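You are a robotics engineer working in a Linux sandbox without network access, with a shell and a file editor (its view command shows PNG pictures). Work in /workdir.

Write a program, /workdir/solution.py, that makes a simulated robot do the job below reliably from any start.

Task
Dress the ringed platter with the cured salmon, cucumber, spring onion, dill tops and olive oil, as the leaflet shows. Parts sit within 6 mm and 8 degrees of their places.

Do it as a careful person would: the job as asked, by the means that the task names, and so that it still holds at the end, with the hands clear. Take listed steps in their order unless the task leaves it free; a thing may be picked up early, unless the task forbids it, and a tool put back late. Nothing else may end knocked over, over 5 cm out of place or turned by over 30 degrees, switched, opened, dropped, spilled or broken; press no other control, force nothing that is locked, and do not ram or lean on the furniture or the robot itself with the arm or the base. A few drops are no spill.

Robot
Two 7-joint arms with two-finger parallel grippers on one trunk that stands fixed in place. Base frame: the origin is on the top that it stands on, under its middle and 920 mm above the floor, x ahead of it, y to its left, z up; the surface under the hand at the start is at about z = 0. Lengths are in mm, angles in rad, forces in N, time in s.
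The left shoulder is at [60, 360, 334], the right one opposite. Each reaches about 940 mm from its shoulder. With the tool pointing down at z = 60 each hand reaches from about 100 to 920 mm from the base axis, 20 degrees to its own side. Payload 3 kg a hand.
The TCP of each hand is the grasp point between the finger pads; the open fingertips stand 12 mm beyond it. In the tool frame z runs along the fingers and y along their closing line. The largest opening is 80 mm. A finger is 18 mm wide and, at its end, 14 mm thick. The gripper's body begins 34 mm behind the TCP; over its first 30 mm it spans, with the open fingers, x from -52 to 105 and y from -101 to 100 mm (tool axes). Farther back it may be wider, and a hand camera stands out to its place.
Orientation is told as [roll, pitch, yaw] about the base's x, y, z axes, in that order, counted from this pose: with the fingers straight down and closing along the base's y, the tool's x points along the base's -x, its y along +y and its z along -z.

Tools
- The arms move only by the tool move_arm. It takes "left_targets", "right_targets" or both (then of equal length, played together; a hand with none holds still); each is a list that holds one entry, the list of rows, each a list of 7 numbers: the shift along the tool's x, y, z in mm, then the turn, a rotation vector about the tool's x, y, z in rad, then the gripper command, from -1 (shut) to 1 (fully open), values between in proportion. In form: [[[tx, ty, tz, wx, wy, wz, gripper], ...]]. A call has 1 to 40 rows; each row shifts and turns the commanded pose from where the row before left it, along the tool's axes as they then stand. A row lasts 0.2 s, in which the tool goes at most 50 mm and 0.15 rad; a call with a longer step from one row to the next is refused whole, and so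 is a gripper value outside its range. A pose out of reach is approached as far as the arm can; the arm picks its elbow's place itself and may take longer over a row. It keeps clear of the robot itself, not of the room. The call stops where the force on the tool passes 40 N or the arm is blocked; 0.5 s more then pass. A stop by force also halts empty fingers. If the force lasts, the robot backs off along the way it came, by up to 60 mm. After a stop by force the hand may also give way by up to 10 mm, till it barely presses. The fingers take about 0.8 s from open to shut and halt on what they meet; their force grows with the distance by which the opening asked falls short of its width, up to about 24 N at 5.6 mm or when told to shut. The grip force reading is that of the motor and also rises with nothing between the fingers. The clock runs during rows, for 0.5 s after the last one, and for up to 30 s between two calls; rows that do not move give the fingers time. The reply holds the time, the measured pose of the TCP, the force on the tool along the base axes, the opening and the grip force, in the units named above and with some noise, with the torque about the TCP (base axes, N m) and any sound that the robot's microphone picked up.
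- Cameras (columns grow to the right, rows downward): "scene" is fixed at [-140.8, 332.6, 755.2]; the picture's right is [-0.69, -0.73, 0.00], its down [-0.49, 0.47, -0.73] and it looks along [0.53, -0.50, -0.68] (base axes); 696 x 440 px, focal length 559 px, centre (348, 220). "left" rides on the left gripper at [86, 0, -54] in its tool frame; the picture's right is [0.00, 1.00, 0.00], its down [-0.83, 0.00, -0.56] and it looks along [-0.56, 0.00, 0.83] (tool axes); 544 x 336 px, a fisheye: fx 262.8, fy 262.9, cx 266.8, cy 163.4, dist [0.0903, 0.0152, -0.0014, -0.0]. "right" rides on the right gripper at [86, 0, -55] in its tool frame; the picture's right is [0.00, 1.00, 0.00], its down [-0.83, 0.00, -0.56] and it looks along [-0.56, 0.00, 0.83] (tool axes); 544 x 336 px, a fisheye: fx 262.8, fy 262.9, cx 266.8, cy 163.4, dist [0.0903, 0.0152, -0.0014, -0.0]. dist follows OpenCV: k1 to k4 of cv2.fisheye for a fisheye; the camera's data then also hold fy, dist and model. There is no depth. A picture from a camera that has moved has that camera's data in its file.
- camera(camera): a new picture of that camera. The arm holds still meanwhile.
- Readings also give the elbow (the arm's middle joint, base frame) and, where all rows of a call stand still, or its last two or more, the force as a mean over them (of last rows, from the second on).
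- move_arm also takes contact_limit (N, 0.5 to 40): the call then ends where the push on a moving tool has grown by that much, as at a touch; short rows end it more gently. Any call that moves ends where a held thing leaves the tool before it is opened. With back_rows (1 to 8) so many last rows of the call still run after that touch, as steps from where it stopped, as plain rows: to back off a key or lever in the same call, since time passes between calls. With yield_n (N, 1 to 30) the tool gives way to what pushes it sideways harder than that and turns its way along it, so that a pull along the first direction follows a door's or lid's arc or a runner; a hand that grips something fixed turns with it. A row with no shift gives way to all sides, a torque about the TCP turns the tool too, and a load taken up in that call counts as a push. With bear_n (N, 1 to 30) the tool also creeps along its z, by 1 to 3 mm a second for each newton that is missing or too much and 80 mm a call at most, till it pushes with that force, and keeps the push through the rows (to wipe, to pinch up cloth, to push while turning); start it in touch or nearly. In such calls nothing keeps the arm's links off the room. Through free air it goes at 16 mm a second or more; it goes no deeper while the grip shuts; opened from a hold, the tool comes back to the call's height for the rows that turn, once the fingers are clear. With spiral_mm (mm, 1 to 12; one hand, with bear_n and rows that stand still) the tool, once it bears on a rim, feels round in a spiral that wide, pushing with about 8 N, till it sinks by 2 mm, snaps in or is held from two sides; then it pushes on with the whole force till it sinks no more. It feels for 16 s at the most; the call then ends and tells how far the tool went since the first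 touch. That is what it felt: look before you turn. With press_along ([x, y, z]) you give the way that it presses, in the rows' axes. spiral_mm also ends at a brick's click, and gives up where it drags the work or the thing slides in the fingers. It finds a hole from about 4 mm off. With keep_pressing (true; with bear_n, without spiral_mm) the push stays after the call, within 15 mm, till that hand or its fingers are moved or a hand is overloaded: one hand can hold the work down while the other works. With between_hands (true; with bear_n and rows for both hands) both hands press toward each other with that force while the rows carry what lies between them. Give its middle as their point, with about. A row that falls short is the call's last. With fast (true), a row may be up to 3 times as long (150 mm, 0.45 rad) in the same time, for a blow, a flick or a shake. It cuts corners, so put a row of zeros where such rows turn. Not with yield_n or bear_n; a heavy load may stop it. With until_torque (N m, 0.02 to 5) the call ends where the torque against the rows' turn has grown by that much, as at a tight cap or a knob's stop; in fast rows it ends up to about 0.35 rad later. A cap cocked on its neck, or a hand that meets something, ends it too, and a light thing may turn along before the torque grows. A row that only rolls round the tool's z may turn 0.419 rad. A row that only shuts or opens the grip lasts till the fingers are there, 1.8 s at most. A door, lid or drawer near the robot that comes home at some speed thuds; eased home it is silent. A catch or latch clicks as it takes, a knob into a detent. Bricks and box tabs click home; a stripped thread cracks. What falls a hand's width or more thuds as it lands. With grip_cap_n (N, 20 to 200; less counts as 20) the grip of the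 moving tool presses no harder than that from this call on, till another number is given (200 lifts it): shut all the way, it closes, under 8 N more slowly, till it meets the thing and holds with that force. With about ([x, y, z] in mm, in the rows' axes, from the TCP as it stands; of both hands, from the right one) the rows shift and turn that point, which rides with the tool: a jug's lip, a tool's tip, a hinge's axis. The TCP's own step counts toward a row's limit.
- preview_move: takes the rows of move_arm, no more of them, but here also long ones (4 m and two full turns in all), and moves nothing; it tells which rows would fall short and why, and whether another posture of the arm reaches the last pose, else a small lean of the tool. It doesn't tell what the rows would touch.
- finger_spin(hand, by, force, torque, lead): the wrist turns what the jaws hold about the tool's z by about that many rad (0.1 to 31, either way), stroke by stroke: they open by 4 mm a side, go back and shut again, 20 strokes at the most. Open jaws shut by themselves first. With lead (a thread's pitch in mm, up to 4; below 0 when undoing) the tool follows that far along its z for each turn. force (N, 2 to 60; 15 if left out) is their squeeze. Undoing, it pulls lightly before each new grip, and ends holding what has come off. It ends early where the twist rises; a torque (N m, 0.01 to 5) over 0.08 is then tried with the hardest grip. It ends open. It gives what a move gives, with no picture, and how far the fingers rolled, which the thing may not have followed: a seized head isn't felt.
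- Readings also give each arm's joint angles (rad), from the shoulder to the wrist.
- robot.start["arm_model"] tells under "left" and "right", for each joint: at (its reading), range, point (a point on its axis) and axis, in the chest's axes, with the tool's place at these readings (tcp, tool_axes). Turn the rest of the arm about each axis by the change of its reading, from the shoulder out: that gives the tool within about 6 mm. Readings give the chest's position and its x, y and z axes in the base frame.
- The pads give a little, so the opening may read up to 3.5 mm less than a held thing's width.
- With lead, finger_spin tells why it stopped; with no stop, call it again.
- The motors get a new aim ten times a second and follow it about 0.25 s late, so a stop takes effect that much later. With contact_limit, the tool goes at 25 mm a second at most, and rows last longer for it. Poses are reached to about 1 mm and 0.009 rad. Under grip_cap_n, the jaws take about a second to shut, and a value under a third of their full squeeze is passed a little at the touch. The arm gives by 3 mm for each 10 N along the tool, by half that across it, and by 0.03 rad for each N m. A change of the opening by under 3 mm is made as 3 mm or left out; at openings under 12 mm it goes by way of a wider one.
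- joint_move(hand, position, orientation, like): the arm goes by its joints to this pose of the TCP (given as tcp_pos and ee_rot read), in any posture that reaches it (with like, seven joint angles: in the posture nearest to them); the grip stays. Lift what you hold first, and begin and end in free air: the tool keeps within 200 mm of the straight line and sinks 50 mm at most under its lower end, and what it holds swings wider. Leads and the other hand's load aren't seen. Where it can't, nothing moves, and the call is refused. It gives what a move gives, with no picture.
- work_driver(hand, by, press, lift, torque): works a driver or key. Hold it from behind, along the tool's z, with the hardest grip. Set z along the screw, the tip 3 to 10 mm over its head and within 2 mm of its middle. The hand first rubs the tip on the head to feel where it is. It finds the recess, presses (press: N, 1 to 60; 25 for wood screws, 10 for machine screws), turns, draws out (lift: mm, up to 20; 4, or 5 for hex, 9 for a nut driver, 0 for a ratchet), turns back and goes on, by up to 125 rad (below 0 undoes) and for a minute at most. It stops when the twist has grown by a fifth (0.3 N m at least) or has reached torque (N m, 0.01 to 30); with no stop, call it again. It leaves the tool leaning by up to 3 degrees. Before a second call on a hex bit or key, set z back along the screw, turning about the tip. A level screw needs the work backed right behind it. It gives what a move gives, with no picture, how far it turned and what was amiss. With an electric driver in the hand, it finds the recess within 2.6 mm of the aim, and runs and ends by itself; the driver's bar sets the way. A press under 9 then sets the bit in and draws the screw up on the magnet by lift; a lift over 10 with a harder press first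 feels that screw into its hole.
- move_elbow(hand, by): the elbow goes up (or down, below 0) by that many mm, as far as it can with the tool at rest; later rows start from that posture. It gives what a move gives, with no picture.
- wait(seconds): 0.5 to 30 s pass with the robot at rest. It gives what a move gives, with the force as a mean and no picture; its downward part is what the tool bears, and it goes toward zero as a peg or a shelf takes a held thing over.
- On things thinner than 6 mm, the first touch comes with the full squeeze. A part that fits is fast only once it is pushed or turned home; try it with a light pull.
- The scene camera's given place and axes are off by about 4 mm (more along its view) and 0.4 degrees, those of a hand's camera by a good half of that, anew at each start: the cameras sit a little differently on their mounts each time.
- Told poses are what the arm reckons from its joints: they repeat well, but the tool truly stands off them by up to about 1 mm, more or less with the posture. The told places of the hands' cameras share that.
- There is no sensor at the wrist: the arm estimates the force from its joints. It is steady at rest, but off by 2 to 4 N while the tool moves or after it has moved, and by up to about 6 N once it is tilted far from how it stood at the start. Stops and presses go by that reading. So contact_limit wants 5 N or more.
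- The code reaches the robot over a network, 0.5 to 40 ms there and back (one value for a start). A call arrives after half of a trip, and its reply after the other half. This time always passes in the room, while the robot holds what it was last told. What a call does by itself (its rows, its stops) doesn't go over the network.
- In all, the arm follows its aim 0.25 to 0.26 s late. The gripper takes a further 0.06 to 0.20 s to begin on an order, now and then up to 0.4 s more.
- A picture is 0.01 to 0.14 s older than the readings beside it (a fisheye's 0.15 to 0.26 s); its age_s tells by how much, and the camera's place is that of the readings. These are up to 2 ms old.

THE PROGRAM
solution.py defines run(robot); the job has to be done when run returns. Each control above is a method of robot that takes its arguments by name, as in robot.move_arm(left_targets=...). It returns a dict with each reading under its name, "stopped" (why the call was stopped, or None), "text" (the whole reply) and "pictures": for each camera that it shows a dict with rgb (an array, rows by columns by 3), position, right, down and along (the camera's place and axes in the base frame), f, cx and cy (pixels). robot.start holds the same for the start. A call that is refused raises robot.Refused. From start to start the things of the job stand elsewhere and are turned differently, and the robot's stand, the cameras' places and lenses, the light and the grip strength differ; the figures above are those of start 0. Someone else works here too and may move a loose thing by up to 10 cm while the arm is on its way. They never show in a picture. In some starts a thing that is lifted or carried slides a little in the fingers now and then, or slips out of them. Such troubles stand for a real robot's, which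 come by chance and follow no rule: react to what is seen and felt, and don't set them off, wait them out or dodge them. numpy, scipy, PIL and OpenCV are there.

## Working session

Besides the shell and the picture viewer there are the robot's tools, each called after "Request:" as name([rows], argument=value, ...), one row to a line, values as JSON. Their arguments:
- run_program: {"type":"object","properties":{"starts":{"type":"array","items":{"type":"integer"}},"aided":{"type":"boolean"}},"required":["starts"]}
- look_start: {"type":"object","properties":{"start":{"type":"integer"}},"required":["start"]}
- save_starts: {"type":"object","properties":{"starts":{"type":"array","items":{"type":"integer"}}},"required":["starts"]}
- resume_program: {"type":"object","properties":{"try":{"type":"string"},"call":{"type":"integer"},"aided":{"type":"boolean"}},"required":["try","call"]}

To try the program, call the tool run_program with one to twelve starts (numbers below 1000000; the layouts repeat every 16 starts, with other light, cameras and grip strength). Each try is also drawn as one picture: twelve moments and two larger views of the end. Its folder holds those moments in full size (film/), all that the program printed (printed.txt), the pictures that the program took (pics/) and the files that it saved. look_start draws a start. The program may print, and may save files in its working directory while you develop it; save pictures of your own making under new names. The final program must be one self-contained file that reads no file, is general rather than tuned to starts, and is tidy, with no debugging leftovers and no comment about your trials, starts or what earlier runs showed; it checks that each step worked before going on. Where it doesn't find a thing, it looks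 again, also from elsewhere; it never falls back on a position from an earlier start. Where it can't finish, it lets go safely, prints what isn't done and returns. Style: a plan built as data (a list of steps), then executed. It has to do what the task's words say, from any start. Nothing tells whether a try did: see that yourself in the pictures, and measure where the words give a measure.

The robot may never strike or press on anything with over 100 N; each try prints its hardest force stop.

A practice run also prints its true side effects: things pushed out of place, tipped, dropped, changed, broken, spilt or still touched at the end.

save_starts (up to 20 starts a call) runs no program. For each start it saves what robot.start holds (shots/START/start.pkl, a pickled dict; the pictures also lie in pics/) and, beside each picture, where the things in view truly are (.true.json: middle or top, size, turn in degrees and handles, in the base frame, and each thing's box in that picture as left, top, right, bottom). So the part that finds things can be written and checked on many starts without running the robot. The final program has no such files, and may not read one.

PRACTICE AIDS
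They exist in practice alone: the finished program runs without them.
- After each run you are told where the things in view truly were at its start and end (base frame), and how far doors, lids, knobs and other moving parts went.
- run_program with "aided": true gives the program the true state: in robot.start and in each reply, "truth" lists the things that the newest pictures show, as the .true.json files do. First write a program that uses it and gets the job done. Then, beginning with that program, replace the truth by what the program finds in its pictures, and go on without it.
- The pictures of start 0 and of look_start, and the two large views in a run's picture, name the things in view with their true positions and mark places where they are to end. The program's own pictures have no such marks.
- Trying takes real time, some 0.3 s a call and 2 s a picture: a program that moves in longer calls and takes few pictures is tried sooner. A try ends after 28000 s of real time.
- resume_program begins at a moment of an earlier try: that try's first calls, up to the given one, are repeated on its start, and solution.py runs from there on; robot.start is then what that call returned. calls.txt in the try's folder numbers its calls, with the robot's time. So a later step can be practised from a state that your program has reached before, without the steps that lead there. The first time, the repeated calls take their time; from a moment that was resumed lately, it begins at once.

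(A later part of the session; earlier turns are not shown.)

```bash
cd /workdir/dev; wc -l src/*.py x_dev.py; cat src/85_cook.py
```

```text
    24 src/00_head.py
   103 src/10_geom.py
   150 src/20_chain.py
   200 src/30_scene.py
   139 src/40_view.py
   171 src/50_counter.py
   146 src/52_fit.py
   253 src/54_detect.py
   349 src/60_arm.py
   269 src/70_grasp.py
   188 src/80_lookout.py
   308 src/85_cook.py
    70 x_dev.py
  2370 total
# ---------------------------------------------------------------- dressing the platter

# A part of this kind goes on that ring (None: the middle one), into that part, at that height.
Step = namedtuple("Step", "kind ring into level")
CUP_RINGS, CURL_RINGS = (0, 2, 4), (1, 3, 5)
CUP_FLOOR = PLATTER_FLOOR + 9.0
PLAN = [
    Step(OIL, None, None, PLATTER_FLOOR),
    *(Step(CUP, ring, None, PLATTER_FLOOR) for ring in CUP_RINGS),
    *(Step(CURL, ring, None, PLATTER_FLOOR) for ring in CURL_RINGS),
    *(Step(SALMON, ring, CUP, CUP_FLOOR) for ring in CUP_RINGS),
    *(Step(ONION, ring, CURL, PLATTER_FLOOR) for ring in CURL_RINGS),
    *(Step(DILL, ring, SALMON, CUP_FLOOR) for ring in CUP_RINGS),
]
ATTEMPTS = 9
HOVER = 7.0   # how far above its receiver a part waits to be lined up
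PLACE_TOLERANCE, TILT_TOLERANCE = 6.0, 8 * DEG
# A dill top falls askew in its roll unless it is set against the hole's wall on its heavy side.
# The roll is set off the other way, so that the dill comes to stand near the middle.
DILL_OFFSET, SALMON_OFFSET = 3.5, 2.2


def describe(step):
    ring = "the middle ring" if step.ring is None else f"ring {step.ring + 1}"
    return f"the {step.kind.name} on {ring}"


class Cook:
    """Carries out the steps of a plan."""

    def __init__(self, robot, plan):
        self.scene = Scene()
        self.arms = right, left = [Arm(robot, side, self.scene) for side in ("right", "left")]
        right.other, left.other = left, right
        self.lookout = Lookout(self.arms, self.scene)
        self.attempts = dict.fromkeys(plan, 0)
        self.misfit = None  # a part that has just been seen to sit badly in its place

    def carry_out(self):
        self.lookout.survey()
        while due := self.due_steps():
            self.attempt(due[0])
            if not self.due_steps():
                self.lookout.look_over_platter()

    def due_steps(self):
        return [step for step, attempts in self.attempts.items()
                if attempts < ATTEMPTS and not self.is_done(step)
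                and (step.into is None or self.receiver(step))]

    def is_done(self, step):
        return any(part.step == step for part in self.scene.parts)

    def receiver(self, step):
        return next((part for part in self.scene.parts
                     if part.step and part.step[:2] == (step.into, step.ring)), None)

    def place(self, step):
        """Where the leaflet wants the foot of the step's part."""
        offset = 0 if step.ring is None else RING_CIRCLE * heading(step.ring * np.pi / 3)
        return carried(self.scene.platter, (offset + step.level * UP)[None])[0]

    def seat(self, step):
        """Where the foot has to go to enter its receiver."""
        receiver = self.receiver(step)
        if receiver is None:
            return Seat(self.place(step), RING_TOP - step.level)
        top = receiver.at(receiver.kind.height)
        foot = np.r_[top[:2], step.level]
        inward = unit(self.place(step) - foot - self.scene.platter[:3, 0])
        return Seat(foot, top[2] - step.level, inward if step.kind is DILL else None)

    def fulfils(self, part, step):
        off = part.middle - self.place(step) - part.kind.height / 2 * UP
        return norm(off[:2]) < PLACE_TOLERANCE - 1 and off[2] < 3 and part.tilt < TILT_TOLERANCE

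    def attempt(self, step):
        self.attempts[step] += 1
        if any(arm.load and arm.load.kind is not step.kind for arm in self.arms):
            self.empty_hands()
        try:
            holder = next((arm for arm in self.arms if arm.load), None) or self.fetch(step)
            if holder:
                self.deliver(holder, step)
        except Setback as setback:
            print(f"{describe(step)}: {setback}")
            self.notice_losses()
            if self.attempts[step] % 3 == 0:
                self.empty_hands()

    def fetch(self, step):
        """Get a part for the step into a hand that can seat it, and return that arm.

        Returns None if a part turns out to sit in the step's place already.
        """
        seat = self.seat(step)
        near = seat.foot
        for _ in range(4):
            part, self.misfit = self.misfit, None
            if part is None or part.kind is not step.kind:
                part = self.lookout.find(step.kind, near)
            if self.fulfils(part, step):
                part.step = step
                return None
            part.failures += 1
            part.belly = unit(part.axis * part.axis[2] - UP)
            grasp = plan_grasp(self.arms, part, seat)
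            self.take(part, grasp)
            if grasp.goal is seat:
                return grasp.arm
            near = self.put_down(grasp.arm, grasp.goal).middle
        raise Setback("it does not come to lie handy")

    def take(self, part, grasp):
        arm, scene, name = grasp.arm, self.scene, part.kind.name
        arm.take_the_floor()
        arm.travel(grasp.approach.posture)
        view, top = arm.look(), arm.tool
        seen, agreement = fit(part, [view], scene, LEVEL, [part])
        shift = (seen.middle - part.middle) * (agreement > FAIR_AGREEMENT)
        if part.kind.slender:  # one view tells its place only across the line of sight
            across = unit(np.cross(part.axis, view.eye - part.middle) * [1, 1, 0])
            shift = across * (shift @ across)
        if is_gone(part, [view], scene) or norm(shift) > 5:
            raise Setback(f"the {name} is not where it was")
        target = shifted(grasp.approach.tool, shift)
        try:
            arm.set_gap(grasp.holds.opening)
            arm.move(shifted(target, unit(grasp.approach.way) * (part.kind.radius + 15)))
            if arm.move(target) > 2:
                raise Setback(f"the fingers met something on their way to the {name}")
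            arm.squeeze(grasp.holds)
        except Setback:
            arm.shunned.append(target)
            arm.move(top)
            raise
        arm.load = centred(part.moved(inverse(shifted(arm.tool, -shift))))
        arm.opening = grasp.holds.opening
        scene.parts.remove(part)
        arm.move(top)
        arm.check_grip()

    def bring(self, arm, goal):
        """Carry the load to the free point above the goal."""
        delivery = find_delivery(arm, arm.q, arm.load, arm.opening, goal)
        if delivery is None:
            raise Setback(f"the {arm.side} hand cannot set its part down as it holds it")
        arm.take_the_floor()
        arm.travel(delivery.posture)
        arm.check_grip()
        return delivery

    def let_go(self, arm, way):
        """Open the fingers, draw back, and enter the part in the scene."""
        part, arm.load = arm.load.moved(arm.tool), None
        self.scene.parts.append(part)
        arm.set_gap(arm.opening)
        arm.move(shifted(arm.tool, way))
        arm.set_gap(80)
        return part

    def put_down(self, arm, goal):
        delivery = self.bring(arm, goal)
        arm.move(delivery.tool)
        return self.let_go(arm, delivery.way)

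    def deliver(self, arm, step):
        """Seat the load, with the other hand's camera watching, and check the result."""
        seat = self.seat(step)
        delivery = self.bring(arm, seat)
        watchers = self.post_watcher(arm, delivery, seat.foot + (seat.depth + 10) * UP)
        try:
            self.insert(arm, step, delivery.tool, watchers)
        except Setback:
            arm.move(shifted(delivery.tool, delivery.way))
            raise
        self.verify(self.let_go(arm, delivery.way), step, watchers)

    def post_watcher(self, arm, delivery, point):
        """Aim the other hand's camera at the point, from its own side. Returns who can see it."""
        watcher, watchers = arm.other, [arm]
        side = unit((watcher.chain.shoulder - point) * [1, 1, 0])
        across = arm.tool[:3, 1] * np.sign(arm.tool[:3, 1] @ side)
        near_by = (watcher.tool[:3, 3] - point) * [1, 1, 0]
        arm.claimed = arm.chain.follow(arm.q[None], -delivery.way, 2)[0][0]
        for distance, slant, toward in ((240, 60, side + 0.7 * across), (280, 45, side),
                                        (380, 50, near_by)):
            with suppress(Setback):
                watcher.go_to_see(point, distance, slant * DEG, (), [toward])
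                watchers.append(watcher)
                break
        arm.claimed = []
        return watchers

    def insert(self, arm, step, planned, watchers):
        """Line the load up just above its receiver, and lower it in."""
        height = (self.seat(step).depth + HOVER) * UP
        for _ in range(4):
            target = self.line_up(arm, step, planned, watchers)
            change = inverse(planned) @ target
            if (norm(change[:3, 3]) > 15 or norm(rotation_vector(change[:3, :3])) > 14 * DEG
                    or not arm.fits_at(target)):
                raise Setback("it has shifted in the fingers")
            correction = norm((shifted(target, height) - arm.tool)[:3, 3])
            arm.move(shifted(target, height))
            if correction < 2.5:
                break
        if step.kind.slender:
            foot = arm.load.foot
            arm.move(shifted(target, height - 2 * HOVER * UP))
            self.measure_load(arm, self.lookout.platter_views(watchers))
            if norm(arm.load.foot - foot) > 5:
                raise Setback("it has missed the hole")
        short = arm.move(target)
        arm.check_grip()
        if short > 2.5:
            raise Setback(f"it stopped {short:.0f} mm above its seat")
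        if step.kind is SALMON:
            aside = self.place(step) + SALMON_OFFSET * self.scene.platter[:3, 0]
            arm.move(shifted(target, aside - self.seat(step).foot))
        elif step.kind is DILL:
            aside = DILL_OFFSET * arm.load.moved(target).belly
            arm.move(shifted(target, aside))
            arm.move(shifted(target, aside - 2 * UP))

    def line_up(self, arm, step, planned, watchers):
        """Measure the load and its receiver; return the tool pose near `planned` that seats it."""
        arm.check_grip()
        views = self.lookout.platter_views(watchers)
        held, receiver = self.measure_load(arm, views), self.receiver(step)
        with_load = replace(self.scene, parts=self.scene.parts + [held])
        if receiver and is_gone(receiver, views, with_load):
            receiver.step = None
            raise Setback(f"the {receiver.kind.name} is not where it was")
        foot = self.seat(step).foot + 0.7 * UP
        rotation = swing(planned[:3, :3] @ arm.load.axis, UP) @ planned[:3, :3]
        return pose(foot - rotation @ arm.load.foot - arm.error, rotation)

    def measure_load(self, arm, views):
        """Bring up to date how the part sits in the fingers; it may have slid or swung there."""
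        tool = shifted(arm.tool, arm.error)
        guess = arm.load.moved(tool)
        precise = guess.kind.slender and len(views) > 1
        held, agreement = fit(guess, views, self.scene, HELD if precise else SLID)
        if agreement < 0.3 or not precise and norm(held.middle - guess.middle) < 2.5:
            held = guess
        if agreement < (0.6 if precise else 0.3) and guess.kind is not OIL:
            swings = pose(rotation=turn(np.eye(3)[1], np.arange(-60, 61, 15) * DEG))
            swung, better = max((fit(arm.load.moved(frame), views, self.scene, ROUGH)
                                 for frame in tool @ swings), key=lambda found: found[1])
            if better > max(agreement + 0.2, 0.6):
                held = swung
        arm.load = held.moved(inverse(tool))
        return held

    def verify(self, part, step, watchers):
        """Count the step as done if the part is seen to sit in its place."""
        views = self.lookout.platter_views(watchers)
        if not (measure_seated(part, views, self.scene) and self.fulfils(part, step)):
            views = self.lookout.views_round(part.middle)
            seen = measure_seated(part, views, self.scene)
            if not (seen and self.fulfils(part, step)):
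                if step.into:
                    measure_seated(self.receiver(step), views, self.scene)
                self.misfit = part if seen else None
                raise Setback("it does not sit in its place")
        part.step = step

    def notice_losses(self):
        """Look for any part that has left the fingers, and for the platter if it has moved."""
        if self.lookout.platter_lost:
            self.lookout.find_platter_again()
        for arm in self.arms:
            if arm.load and not arm.has_grip():
                fallen, arm.load = arm.load.moved(arm.tool), None
                arm.set_gap(80)
                with suppress(Setback):
                    self.lookout.search_round(fallen.middle)

    def empty_hands(self):
        """Set down what the hands hold: on a free spot, or else right where they are."""
        for arm in self.arms:
            for standing in (True, False):
                if arm.load and not (standing and arm.load.kind.slender):
                    with suppress(Setback):
                        self.put_down(arm, Stopover(free_spots(arm, arm.load), standing))
            if arm.load:
                way = arm.headroom() * UP
                arm.move(shifted(arm.tool, -way))
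                self.let_go(arm, way)

    def step_back(self):
        self.empty_hands()
        for arm in self.arms:
            with suppress(Setback):
                arm.take_the_floor()


def run(robot):
    cook = Cook(robot, PLAN)
    try:
        cook.carry_out()
    except Setback as setback:
        print(f"Stopping: {setback}")
    cook.step_back()
    for step in PLAN:
        if not cook.is_done(step):
            print(f"Not done: {describe(step)}")
```

```bash
cd /workdir/dev; cat src/00_head.py src/30_scene.py; cat x_dev.py; cat x_dill.py
```

```text
"""Dress the ringed platter as its leaflet shows.

The hand cameras map the counter and measure each part; a model of the arms and of the counter
chooses the hand, the grasp and the way. Lengths are in mm, angles in rad, poses are 4 x 4
matrices in the base frame.
"""
from collections import namedtuple
from contextlib import suppress
from dataclasses import dataclass, field, replace

import cv2
import numpy as np
from scipy import ndimage
from scipy.optimize import least_squares
from scipy.sparse.csgraph import dijkstra
from scipy.spatial.transform import Rotation

UP = np.array([0.0, 0.0, 1.0])
DOWNWARD = np.diag([-1.0, 1.0, -1.0])
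DEG = np.pi / 180


class Setback(Exception):
    """A step did not work out; it may be tried again from a fresh look."""
# ---------------------------------------------------------------- the things on the counter

# The opening at which the pads touch a part, by how much they close further to hold it
# unharmed, and the least force that tells of a hold.
Pinch = namedtuple("Pinch", "width bite force")


@dataclass(frozen=True)
class Kind:
    """A kind of part. All are round; heights run along the axis from the lower end."""
    name: str
    colour: str
    bulk: tuple       # cylinders (from, to, radius) that enclose it
    outline: tuple    # circles (height, radius) that span what the cameras measure
    handle: tuple     # the heights between which the pads may hold it
    pinch: Pinch
    rim: tuple = ()   # height, radius and width of a bright band on its top
    crown: tuple = ()  # circles that span its leaves

    @property
    def height(self):
        return self.bulk[-1][1]

    @property
    def radius(self):
        return self.bulk[-1][2]

    @property
    def slender(self):
        return len(self.bulk) > 1


OIL = Kind("olive oil dish", "yellow", ((0, 27, 24.5),), ((17, 21.0), (27, 21.8)),
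           (10, 27), Pinch(48.0, 3.0, 2.0), rim=(27, 23.2, 2.0))
CUP = Kind("cucumber cup", "green", ((0, 26, 23),), ((0, 22.8), (25.7, 22.8)),
           (8, 26), Pinch(46.0, 3.0, 2.0), rim=(25.7, 20.0, 6.0))
CURL = Kind("cucumber curl", "green", ((0, 27, 22.5),), ((0, 21.5), (25, 21.5)),
            (8, 25), Pinch(44.5, 3.8, 2.0))
SALMON = Kind("salmon roll", "red", ((0, 30, 14),), ((0, 13.2), (27, 13.4)),
              (3, 28), Pinch(27.5, 0.8, 1.5))
ONION = Kind("spring onion brush", "green", ((0, 48, 6.5), (48, 64, 9)), ((0, 5.6), (41, 5.4)),
             (38, 58), Pinch(12.8, 2.3, 2.0), crown=((41, 5.4), (60, 8)))
DILL = Kind("dill top", "green", ((0, 40, 2.5), (40, 52, 9), (52, 72, 15)), ((0, 2.0), (38, 2.0)),
            (52, 66), Pinch(32.8, 1.3, 1.5), crown=((38, 2), (58, 13), (67, 10)))


@dataclass(eq=False)
class Part:
    kind: Kind
    foot: np.ndarray
    axis: np.ndarray
    belly: np.ndarray = field(default_factory=lambda: np.zeros(3))  # the way to its heavy side
    step: tuple = None       # the step of the plan that it fulfils where it is
    inspected: bool = False  # it has been looked at from close by
    failures: int = 0        # how often it could not be taken

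    def at(self, height):
        return self.foot + self.axis * height

    @property
    def middle(self):
        return self.at(self.kind.height / 2)

    @property
    def tilt(self):
        return angle_between(self.axis, UP)

    @property
    def frame(self):
        return pose(self.foot, swing(UP, self.axis))

    def moved(self, frame):
        return Part(self.kind, carried(frame, self.foot[None])[0], frame[:3, :3] @ self.axis,
                    frame[:3, :3] @ self.belly)

    def balls(self):
        return beads([(self.at(a + min(r, b - a) / 2), self.at(b - min(r, b - a) / 2), r)
                      for a, b, r in self.kind.bulk])

    def distance(self, points):
        height = (points - self.foot) @ self.axis
        across = norm(points - self.foot - height[..., None] * self.axis)
        return np.min([prism_distance(across - r, np.abs(height - (a + b) / 2) - (b - a) / 2)
                       for a, b, r in self.kind.bulk], 0)


PLATTER_RADIUS, PLATTER_RIM, PLATTER_FLOOR = 115.3, 14.0, 9.0
RING_CIRCLE, RING_RADIUS, RING_TOP = 68.0, 29.0, 12.0
BOARD_TOP, PLATE_TOP = 8.0, 28.0
RACK_SIZE, RACK_FLOOR = np.array([200.0, 44.0, 22.0]), 5.0
RACK_HOLES = np.arange(-80, 81, 32)
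LEAFLET_SIZE = np.array([135.0, 420.0, 265.0])
WORK_WIDTH = 400.0
MAP_CORNER, MAP_CELL, MAP_SHAPE = np.array([60.0, -780.0]), 3.0, (250, 440)


def map_points(height):
    cells = MAP_CORNER + MAP_CELL * np.stack(np.indices(MAP_SHAPE), -1)
    return np.dstack([cells, np.full(MAP_SHAPE, float(height))])


def map_lookup(grid, points):
    index = np.moveaxis((points[..., :2] - MAP_CORNER) / MAP_CELL, -1, 0)
    return ndimage.map_coordinates(grid, index, order=1, mode="nearest")


@dataclass
class Scene:
    """What is known of the counter."""
    platter: np.ndarray = None   # frame under its middle, x toward the ring nearest the leaflet
    platter_radius: float = PLATTER_RADIUS
    leaflet: np.ndarray = None   # frame at the middle of its lower edge, x toward its back
    rack: np.ndarray = None      # frame under its middle, x along it
    boards: np.ndarray = field(  # map of the signed distance from the cutting boards
        default_factory=lambda: np.full(MAP_SHAPE, 200.0))
    bare: np.ndarray = None      # map of how far the bare counter extends round each cell
    unknown: float = 270.0       # the height up to which things may stand that are not mapped yet
    columns: list = field(default_factory=list)
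    plates: list = field(default_factory=list)
    parts: list = field(default_factory=list)

    def loose_parts(self, kind=None):
        return [part for part in self.parts if part.step is None and kind in (None, part.kind)]

    def discs(self):
        return [(self.platter[:2, 3], PLATTER_RADIUS, PLATTER_RIM)] + self.plates

    def in_work_area(self, points):
        return np.abs(points[..., 1] - self.platter[1, 3] - 40) < WORK_WIDTH

    def support(self, points):
        """The height of the surface under each point."""
        height = np.where(map_lookup(self.boards, points) < 0, BOARD_TOP, 0.0)
        on_platter = norm(points[..., :2] - self.platter[:2, 3]) < PLATTER_RADIUS
        return np.where(on_platter, PLATTER_FLOOR, height)

    def leaflet_distance(self, points):
        x, y, z = np.moveaxis(carried(inverse(self.leaflet), points), -1, 0)
        depth, width, height = LEAFLET_SIZE
        off_face = (z * depth - x * height) / np.hypot(depth, height)
        return prism_distance(np.abs(y) - width / 2 - 6, np.maximum(off_face, z - height))

    def leaflet_outline(self):
        corners = LEAFLET_SIZE * np.array([(0, -0.5, 0), (0, 0.5, 0), (1, 0.5, 1), (1, -0.5, 1)])
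        sides = np.linspace(corners, np.roll(corners, -1, 0), 20, axis=1)
        return carried(self.leaflet, sides.reshape(-1, 3))

    def rack_distance(self, points):
        if self.rack is None:
            return np.full(points.shape[:-1], np.inf)
        across = rectangle_distance(carried(inverse(self.rack), points), RACK_SIZE)
        return prism_distance(across, points[..., 2] - RACK_SIZE[2])

    def column_distance(self, points):
        """Distance of each point from the columns that carry the robot's shoulders."""
        across = np.min([norm(points[..., :2] - column) for column in self.columns], 0)
        z = points[..., 2]
        return prism_distance(across - np.interp(z, (90, 150), (72, 58)), z - 390)

    def may_hold_part(self, points):
        return self.in_work_area(points) & (self.leaflet_distance(points) > 8)

    def has_room_for(self, part):
        """Whether the part can be where it seems to be: in no other, and above the counter."""
        upper = part.at(0.75 * part.kind.height)[None]
        return (min(part.foot[2], upper[0, 2]) > -5
                and all(other.distance(upper)[0] > 0 for other in self.parts if other is not part))

    def hides(self, points, eye, but=()):
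        """Whether a part, the rack or the platter's rings stand between each point and the eye."""
        steps = np.array([0, 2, 5, 9, 14, 20, 27, 35, 44, 54, 65, 77])
        line = points[:, None] + unit(eye - points)[:, None] * steps[:, None]
        hidden = (self.support(points) == PLATTER_FLOOR) & (points[:, 2] < RING_TOP + 1)
        for part in self.parts:
            if part not in but and (norm(points - part.middle) < 120).any():
                hidden |= (part.distance(line) < 1.5).any(1)
        return hidden | (self.rack_distance(line) < 1).any(1)

    def distance(self, points, but=()):
        """Signed distance of each point from everything known, except the parts in `but`."""
        z = points[..., 2]
        if self.leaflet is None:
            return z - self.unknown
        unseen = prism_distance(WORK_WIDTH + 150 - np.abs(points[..., 1] - self.platter[1, 3]),
                                z - 290)
        result = np.minimum(self.leaflet_distance(points) - 6, unseen)
        low = points[z < 190]
        height = low[:, 2]
        gaps = [height - self.unknown,
                prism_distance(map_lookup(self.boards, low), height - BOARD_TOP)]
        gaps += [prism_distance(norm(low[:, :2] - middle) - radius, height - top)
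                 for middle, radius, top in self.discs()]
        gaps = np.min(gaps + [self.rack_distance(low)], 0)
        for part in self.parts:
            if part not in but:
                x, y, _ = part.middle
                near = np.flatnonzero((np.abs(low[:, 0] - x) < 130) & (np.abs(low[:, 1] - y) < 130))
                gaps[near] = np.minimum(gaps[near], part.distance(low[near]))
        result[z < 190] = np.minimum(result[z < 190], gaps)
        return result
# ---- development wrapper
import pickle,time,sys,copy,traceback
np.set_printoptions(precision=1,suppress=True,linewidth=200)
LOG=[];TR=[[]];CLOCK=[0];OUT=open('dev.txt','w')
def say(*a): print(f'{CLOCK[0]:6.0f} v{len(LOG)}',*a,file=OUT,flush=True)
def pp(p): return f'{p.kind.name[-4:]} {p.middle} t{p.tilt/DEG:.0f}' if p else 'None'
def near(p):
    T=[t for t in TR[0] if t['name'][-4:]==p.kind.name[-4:]]
    if not T: return ''
    t=min(T,key=lambda t:norm(p.middle-t['centre']));return f"| err {p.middle-t['centre']} T{t['tilt']}"
def raw(p): return p and (p.kind.name,p.foot,p.axis,p.step and PLAN.index(p.step))
def hook(cls,name,after=None,before=None):
    f=getattr(cls,name) if cls else globals()[name]
    def g(*a,**k):
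        b=before and before(*a,**k)
        try: r=f(*a,**k)
        except Setback as e: say('  setback in',name,e);raise
        after and after(r,*a,**k);return r
    setattr(cls,name,g) if cls else globals().__setitem__(name,g)
_run=run;_print=print;SEEN=[]
def print(*a,**k):
    if k: return _print(*a,**k)
    say('PRINT',*a);SEEN.append(a)
    if len(SEEN)<4 or 'views' in a: _print(*a)
def run(robot):
    t0=time.time();C=[]
    for n in ('camera','move_arm','joint_move','wait'):
        def w(f=getattr(robot,n),n=n,**k):
            d=f(**k);CLOCK[0]=d.get('time',CLOCK[0])
            if n=='camera': TR[0]=d.get('truth') or []
            if d.get('stopped'): say('  STOP',n,d['stopped'][11:75])
            return d
        setattr(robot,n,w)
    hook(Cook,'__init__',lambda r,s,*a:C.append(s))
    def view(r,s,picture,lens,tool,gap,bodies):
        arm=[a for a in C[0].arms if a.lens is lens][0];sc=C[0].scene
        tag=[f.name for f in traceback.extract_stack() if f.name not in('g','view','look','look_at','<listcomp>')][-3:]
        LOG.append(dict(picture=dict(picture,rgb=cv2.imencode('.png',picture['rgb'])[1]),tool=tool,gap=gap,bodies=bodies.astype(np.float32),tag=tag,side=arm.side,truth=TR[0],time=CLOCK[0],
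            parts=[raw(p) for p in sc.parts],arms={a.side:dict(tool=a.tool,q=a.q,gap=a.gap,load=raw(a.load),opening=a.opening) for a in C[0].arms},step=STEP[0]))
    STEP=[None];hook(View,'__init__',view)
    def st(s,step): STEP[0]=PLAN.index(step);s.is_done(step) or say('==',describe(step))
    hook(Cook,'attempt',before=st)
    hook(Lookout,'sweep',lambda r,s,*a:say('sweep',len(s.scene.parts),[pp(p) for p in s.scene.loose_parts()]))
    hook(Lookout,'inspect',lambda r,s,p:say('inspect',pp(r),r and near(r),'n',len(s.scene.parts)))
    hook(Lookout,'search_round',lambda r,s,p:say('search',p,len(s.scene.parts),pp(s.scene.parts[-1])))
    def desc(g,arms,p,seat):
        t=g.approach.tool;l=p.moved(inverse(t));h=carried(inverse(p.frame),t[None,:3,3])[0]
        say(f"plan {g.arm.side} {type(g.goal).__name__}{getattr(g.goal,'standing','')} cost {g.cost:.1f} lean {angle_between(t[:3,2],-UP)/DEG*np.sign(t[2,0]):.0f} axis {np.degrees(np.arctan2(l.axis[0],-l.axis[2])):.0f} h {h[2]:.0f} off {norm(h[:2]):.0f} w {g.holds.pinch.width}")
    hook(None,'plan_grasp',desc)
    hook(Arm,'set_gap',lambda r,s,*a:traceback.extract_stack()[-3].name=='squeeze' and (s.grip_force>.5 or s.asked_gap<33) and say('squeeze ask %.1f gap'%s.asked_gap,s.gap,'F',s.grip_force))
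    hook(Arm,'move',lambda r,s,t,*a,**k:r>.8 and say('move short',(s.tool-t)[:3,3],'F',s.grip_force))
    hook(Arm,'travel');hook(Arm,'travel_to_any');hook(Cook,'take');hook(Cook,'deliver')
    def ft(r,guess,views,scene,doubt,but=()):
        who=traceback.extract_stack()[-3].name
        if who in('take','measure_seated','measure_load'): say(' fit',who,'moved',r[0].middle-guess.middle,'%.0f deg a%.2f'%(angle_between(r[0].axis,guess.axis)/DEG,r[1]),pp(r[0]),near(r[0]),*([a.error for a in C[0].arms] if who!='take' else []))
    hook(None,'fit',ft)
    def lg(s,arm,way):
        l=arm.load
        if l.kind is DILL:
            T=[t for t in TR[0] if 'dill' in t['name'] and norm(t['centre']-l.moved(arm.tool).middle)<40];sd=np.degrees(np.arctan2(arm.tool[1,0],arm.tool[0,0]));b=l.moved(arm.tool).belly
            say(f"release {arm.side} side {sd:.0f} gap {arm.gap} stem y {l.at(58)[1]:.1f} belly {(np.degrees(np.arctan2(b[1],b[0]))-sd+180)%360-180:.0f} spin",T and round((T[0]['yaw']-sd+180)%360-180))
    hook(Cook,'let_go',before=lg)
    hook(None,'is_gone',lambda r,p,*a:r and say('GONE',pp(p),traceback.extract_stack()[-3].name))
    EXTRA(locals())
    try: _run(robot)
    except Exception: say(traceback.format_exc());print(traceback.format_exc()[-600:])
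    finally:
        sc=dict(vars(C[0].scene));sc['parts']=[raw(p) for p in sc['parts']]
        pickle.dump((LOG,sc,{a.side:(a.lens.correction,a.lens.white) for a in C[0].arms}),open('log.pkl','wb'));print(len(LOG),'views',round(time.time()-t0),'s');OUT.close()
def EXTRA(env): pass
def EXTRA(env):
    rb=env['robot'];rng=np.random.default_rng(int(abs(rb.start['left_tcp_pos'][0]*1000+rb.start['pictures']['left']['f']*1e4))%100000)
    PLAN[:]=[s for s in PLAN if s.ring==0]
    old=Cook.deliver
    def tr(arm,foot,side):
        arm.robot.camera(camera=arm.other.side)
        T=[t for t in TR[0] if norm((np.array(t['centre'])-foot)[:2])<20]
        d=[t for t in T if 'dill' in t['name']];s=[t for t in T if 'salmon' in t['name']]
        if not d: return '?'
        F=np.array([side,np.cross(UP,side)])
        return f"T{d[0]['tilt']} y{(d[0]['yaw']-np.degrees(np.arctan2(side[1],side[0]))+180)%360-180:.0f} c{F@(d[0]['centre']-foot)} z{d[0]['centre'][2]:.0f}"+(f" s{F@(s[0]['centre']-foot)}{s[0]['tilt']}" if s else '')
    def deliver(self,arm,step):
        if step.kind is not DILL: return old(self,arm,step)
        global STEM_SHIFT,STEM_LEAN
        STEM_SHIFT=STEM_LEAN=0
        seat=self.seat(step);delivery=self.bring(arm,seat);load0=arm.load
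        watchers=self.post_watcher(arm,delivery,seat.foot+(seat.depth+10)*UP)
        side=unit(delivery.tool[:3,0]*[1,1,0])
        S=[(3,1.5,-170),(3.7,.5,-170),(4.5,1,-170)]*5
        S=S[rng.integers(3):][:12]
        for shift,lean,d in S:
            way=turn(UP,d*DEG)@side
            try:
                rec=self.receiver(step);V=self.lookout.platter_views(watchers);measure_seated(rec,V,replace(self.scene,parts=self.scene.parts+[arm.load.moved(arm.tool)]))
                seat=self.seat(step);self.insert(arm,step,delivery.tool,watchers);home=arm.tool
                def tip(t,a):
                    f=arm.load.moved(t).foot;return pose(f,swing(UP,UP+a*DEG*way))@pose(-f)@t
                h=tr(arm,seat.foot,side)
                t=shifted(tip(home,lean),shift*way);arm.move(t);arm.move(shifted(t,-2*UP))
                a=tr(arm,seat.foot,side);arm.set_gap(60);arm.robot.wait(seconds=5);b=tr(arm,seat.foot,side)
                say('EXP',shift,lean,'|',h,'|',a,'|',b)
                Ta,Tb=int(a.split()[0][1:]),int(b.split()[0][1:])
                arm.move(shifted(t,way*.52*(Tb-Ta)-0.7*UP))
                arm.squeeze(seating_holds(DILL));arm.move(shifted(arm.tool,1.5*UP))
                f=np.r_[seat.foot[:2]+2.5*way[:2],46];arm.move(pose(f,swing(UP,UP-Tb*DEG*way))@pose(-f)@arm.tool)
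                arm.load=Part(DILL,np.r_[f[:2],19.5],UP).moved(inverse(arm.tool))
                arm.move(shifted(arm.tool,-6.5*way));arm.move(shifted(arm.tool,3*way));arm.move(shifted(arm.tool,37*UP))
            except Setback as e: say('EXP fail',e);break
        self.attempts[step]=99;arm.load=None;Cook.step_back=lambda s:0;Lookout.look_over_platter=lambda s:0
    Cook.deliver=deliver
```

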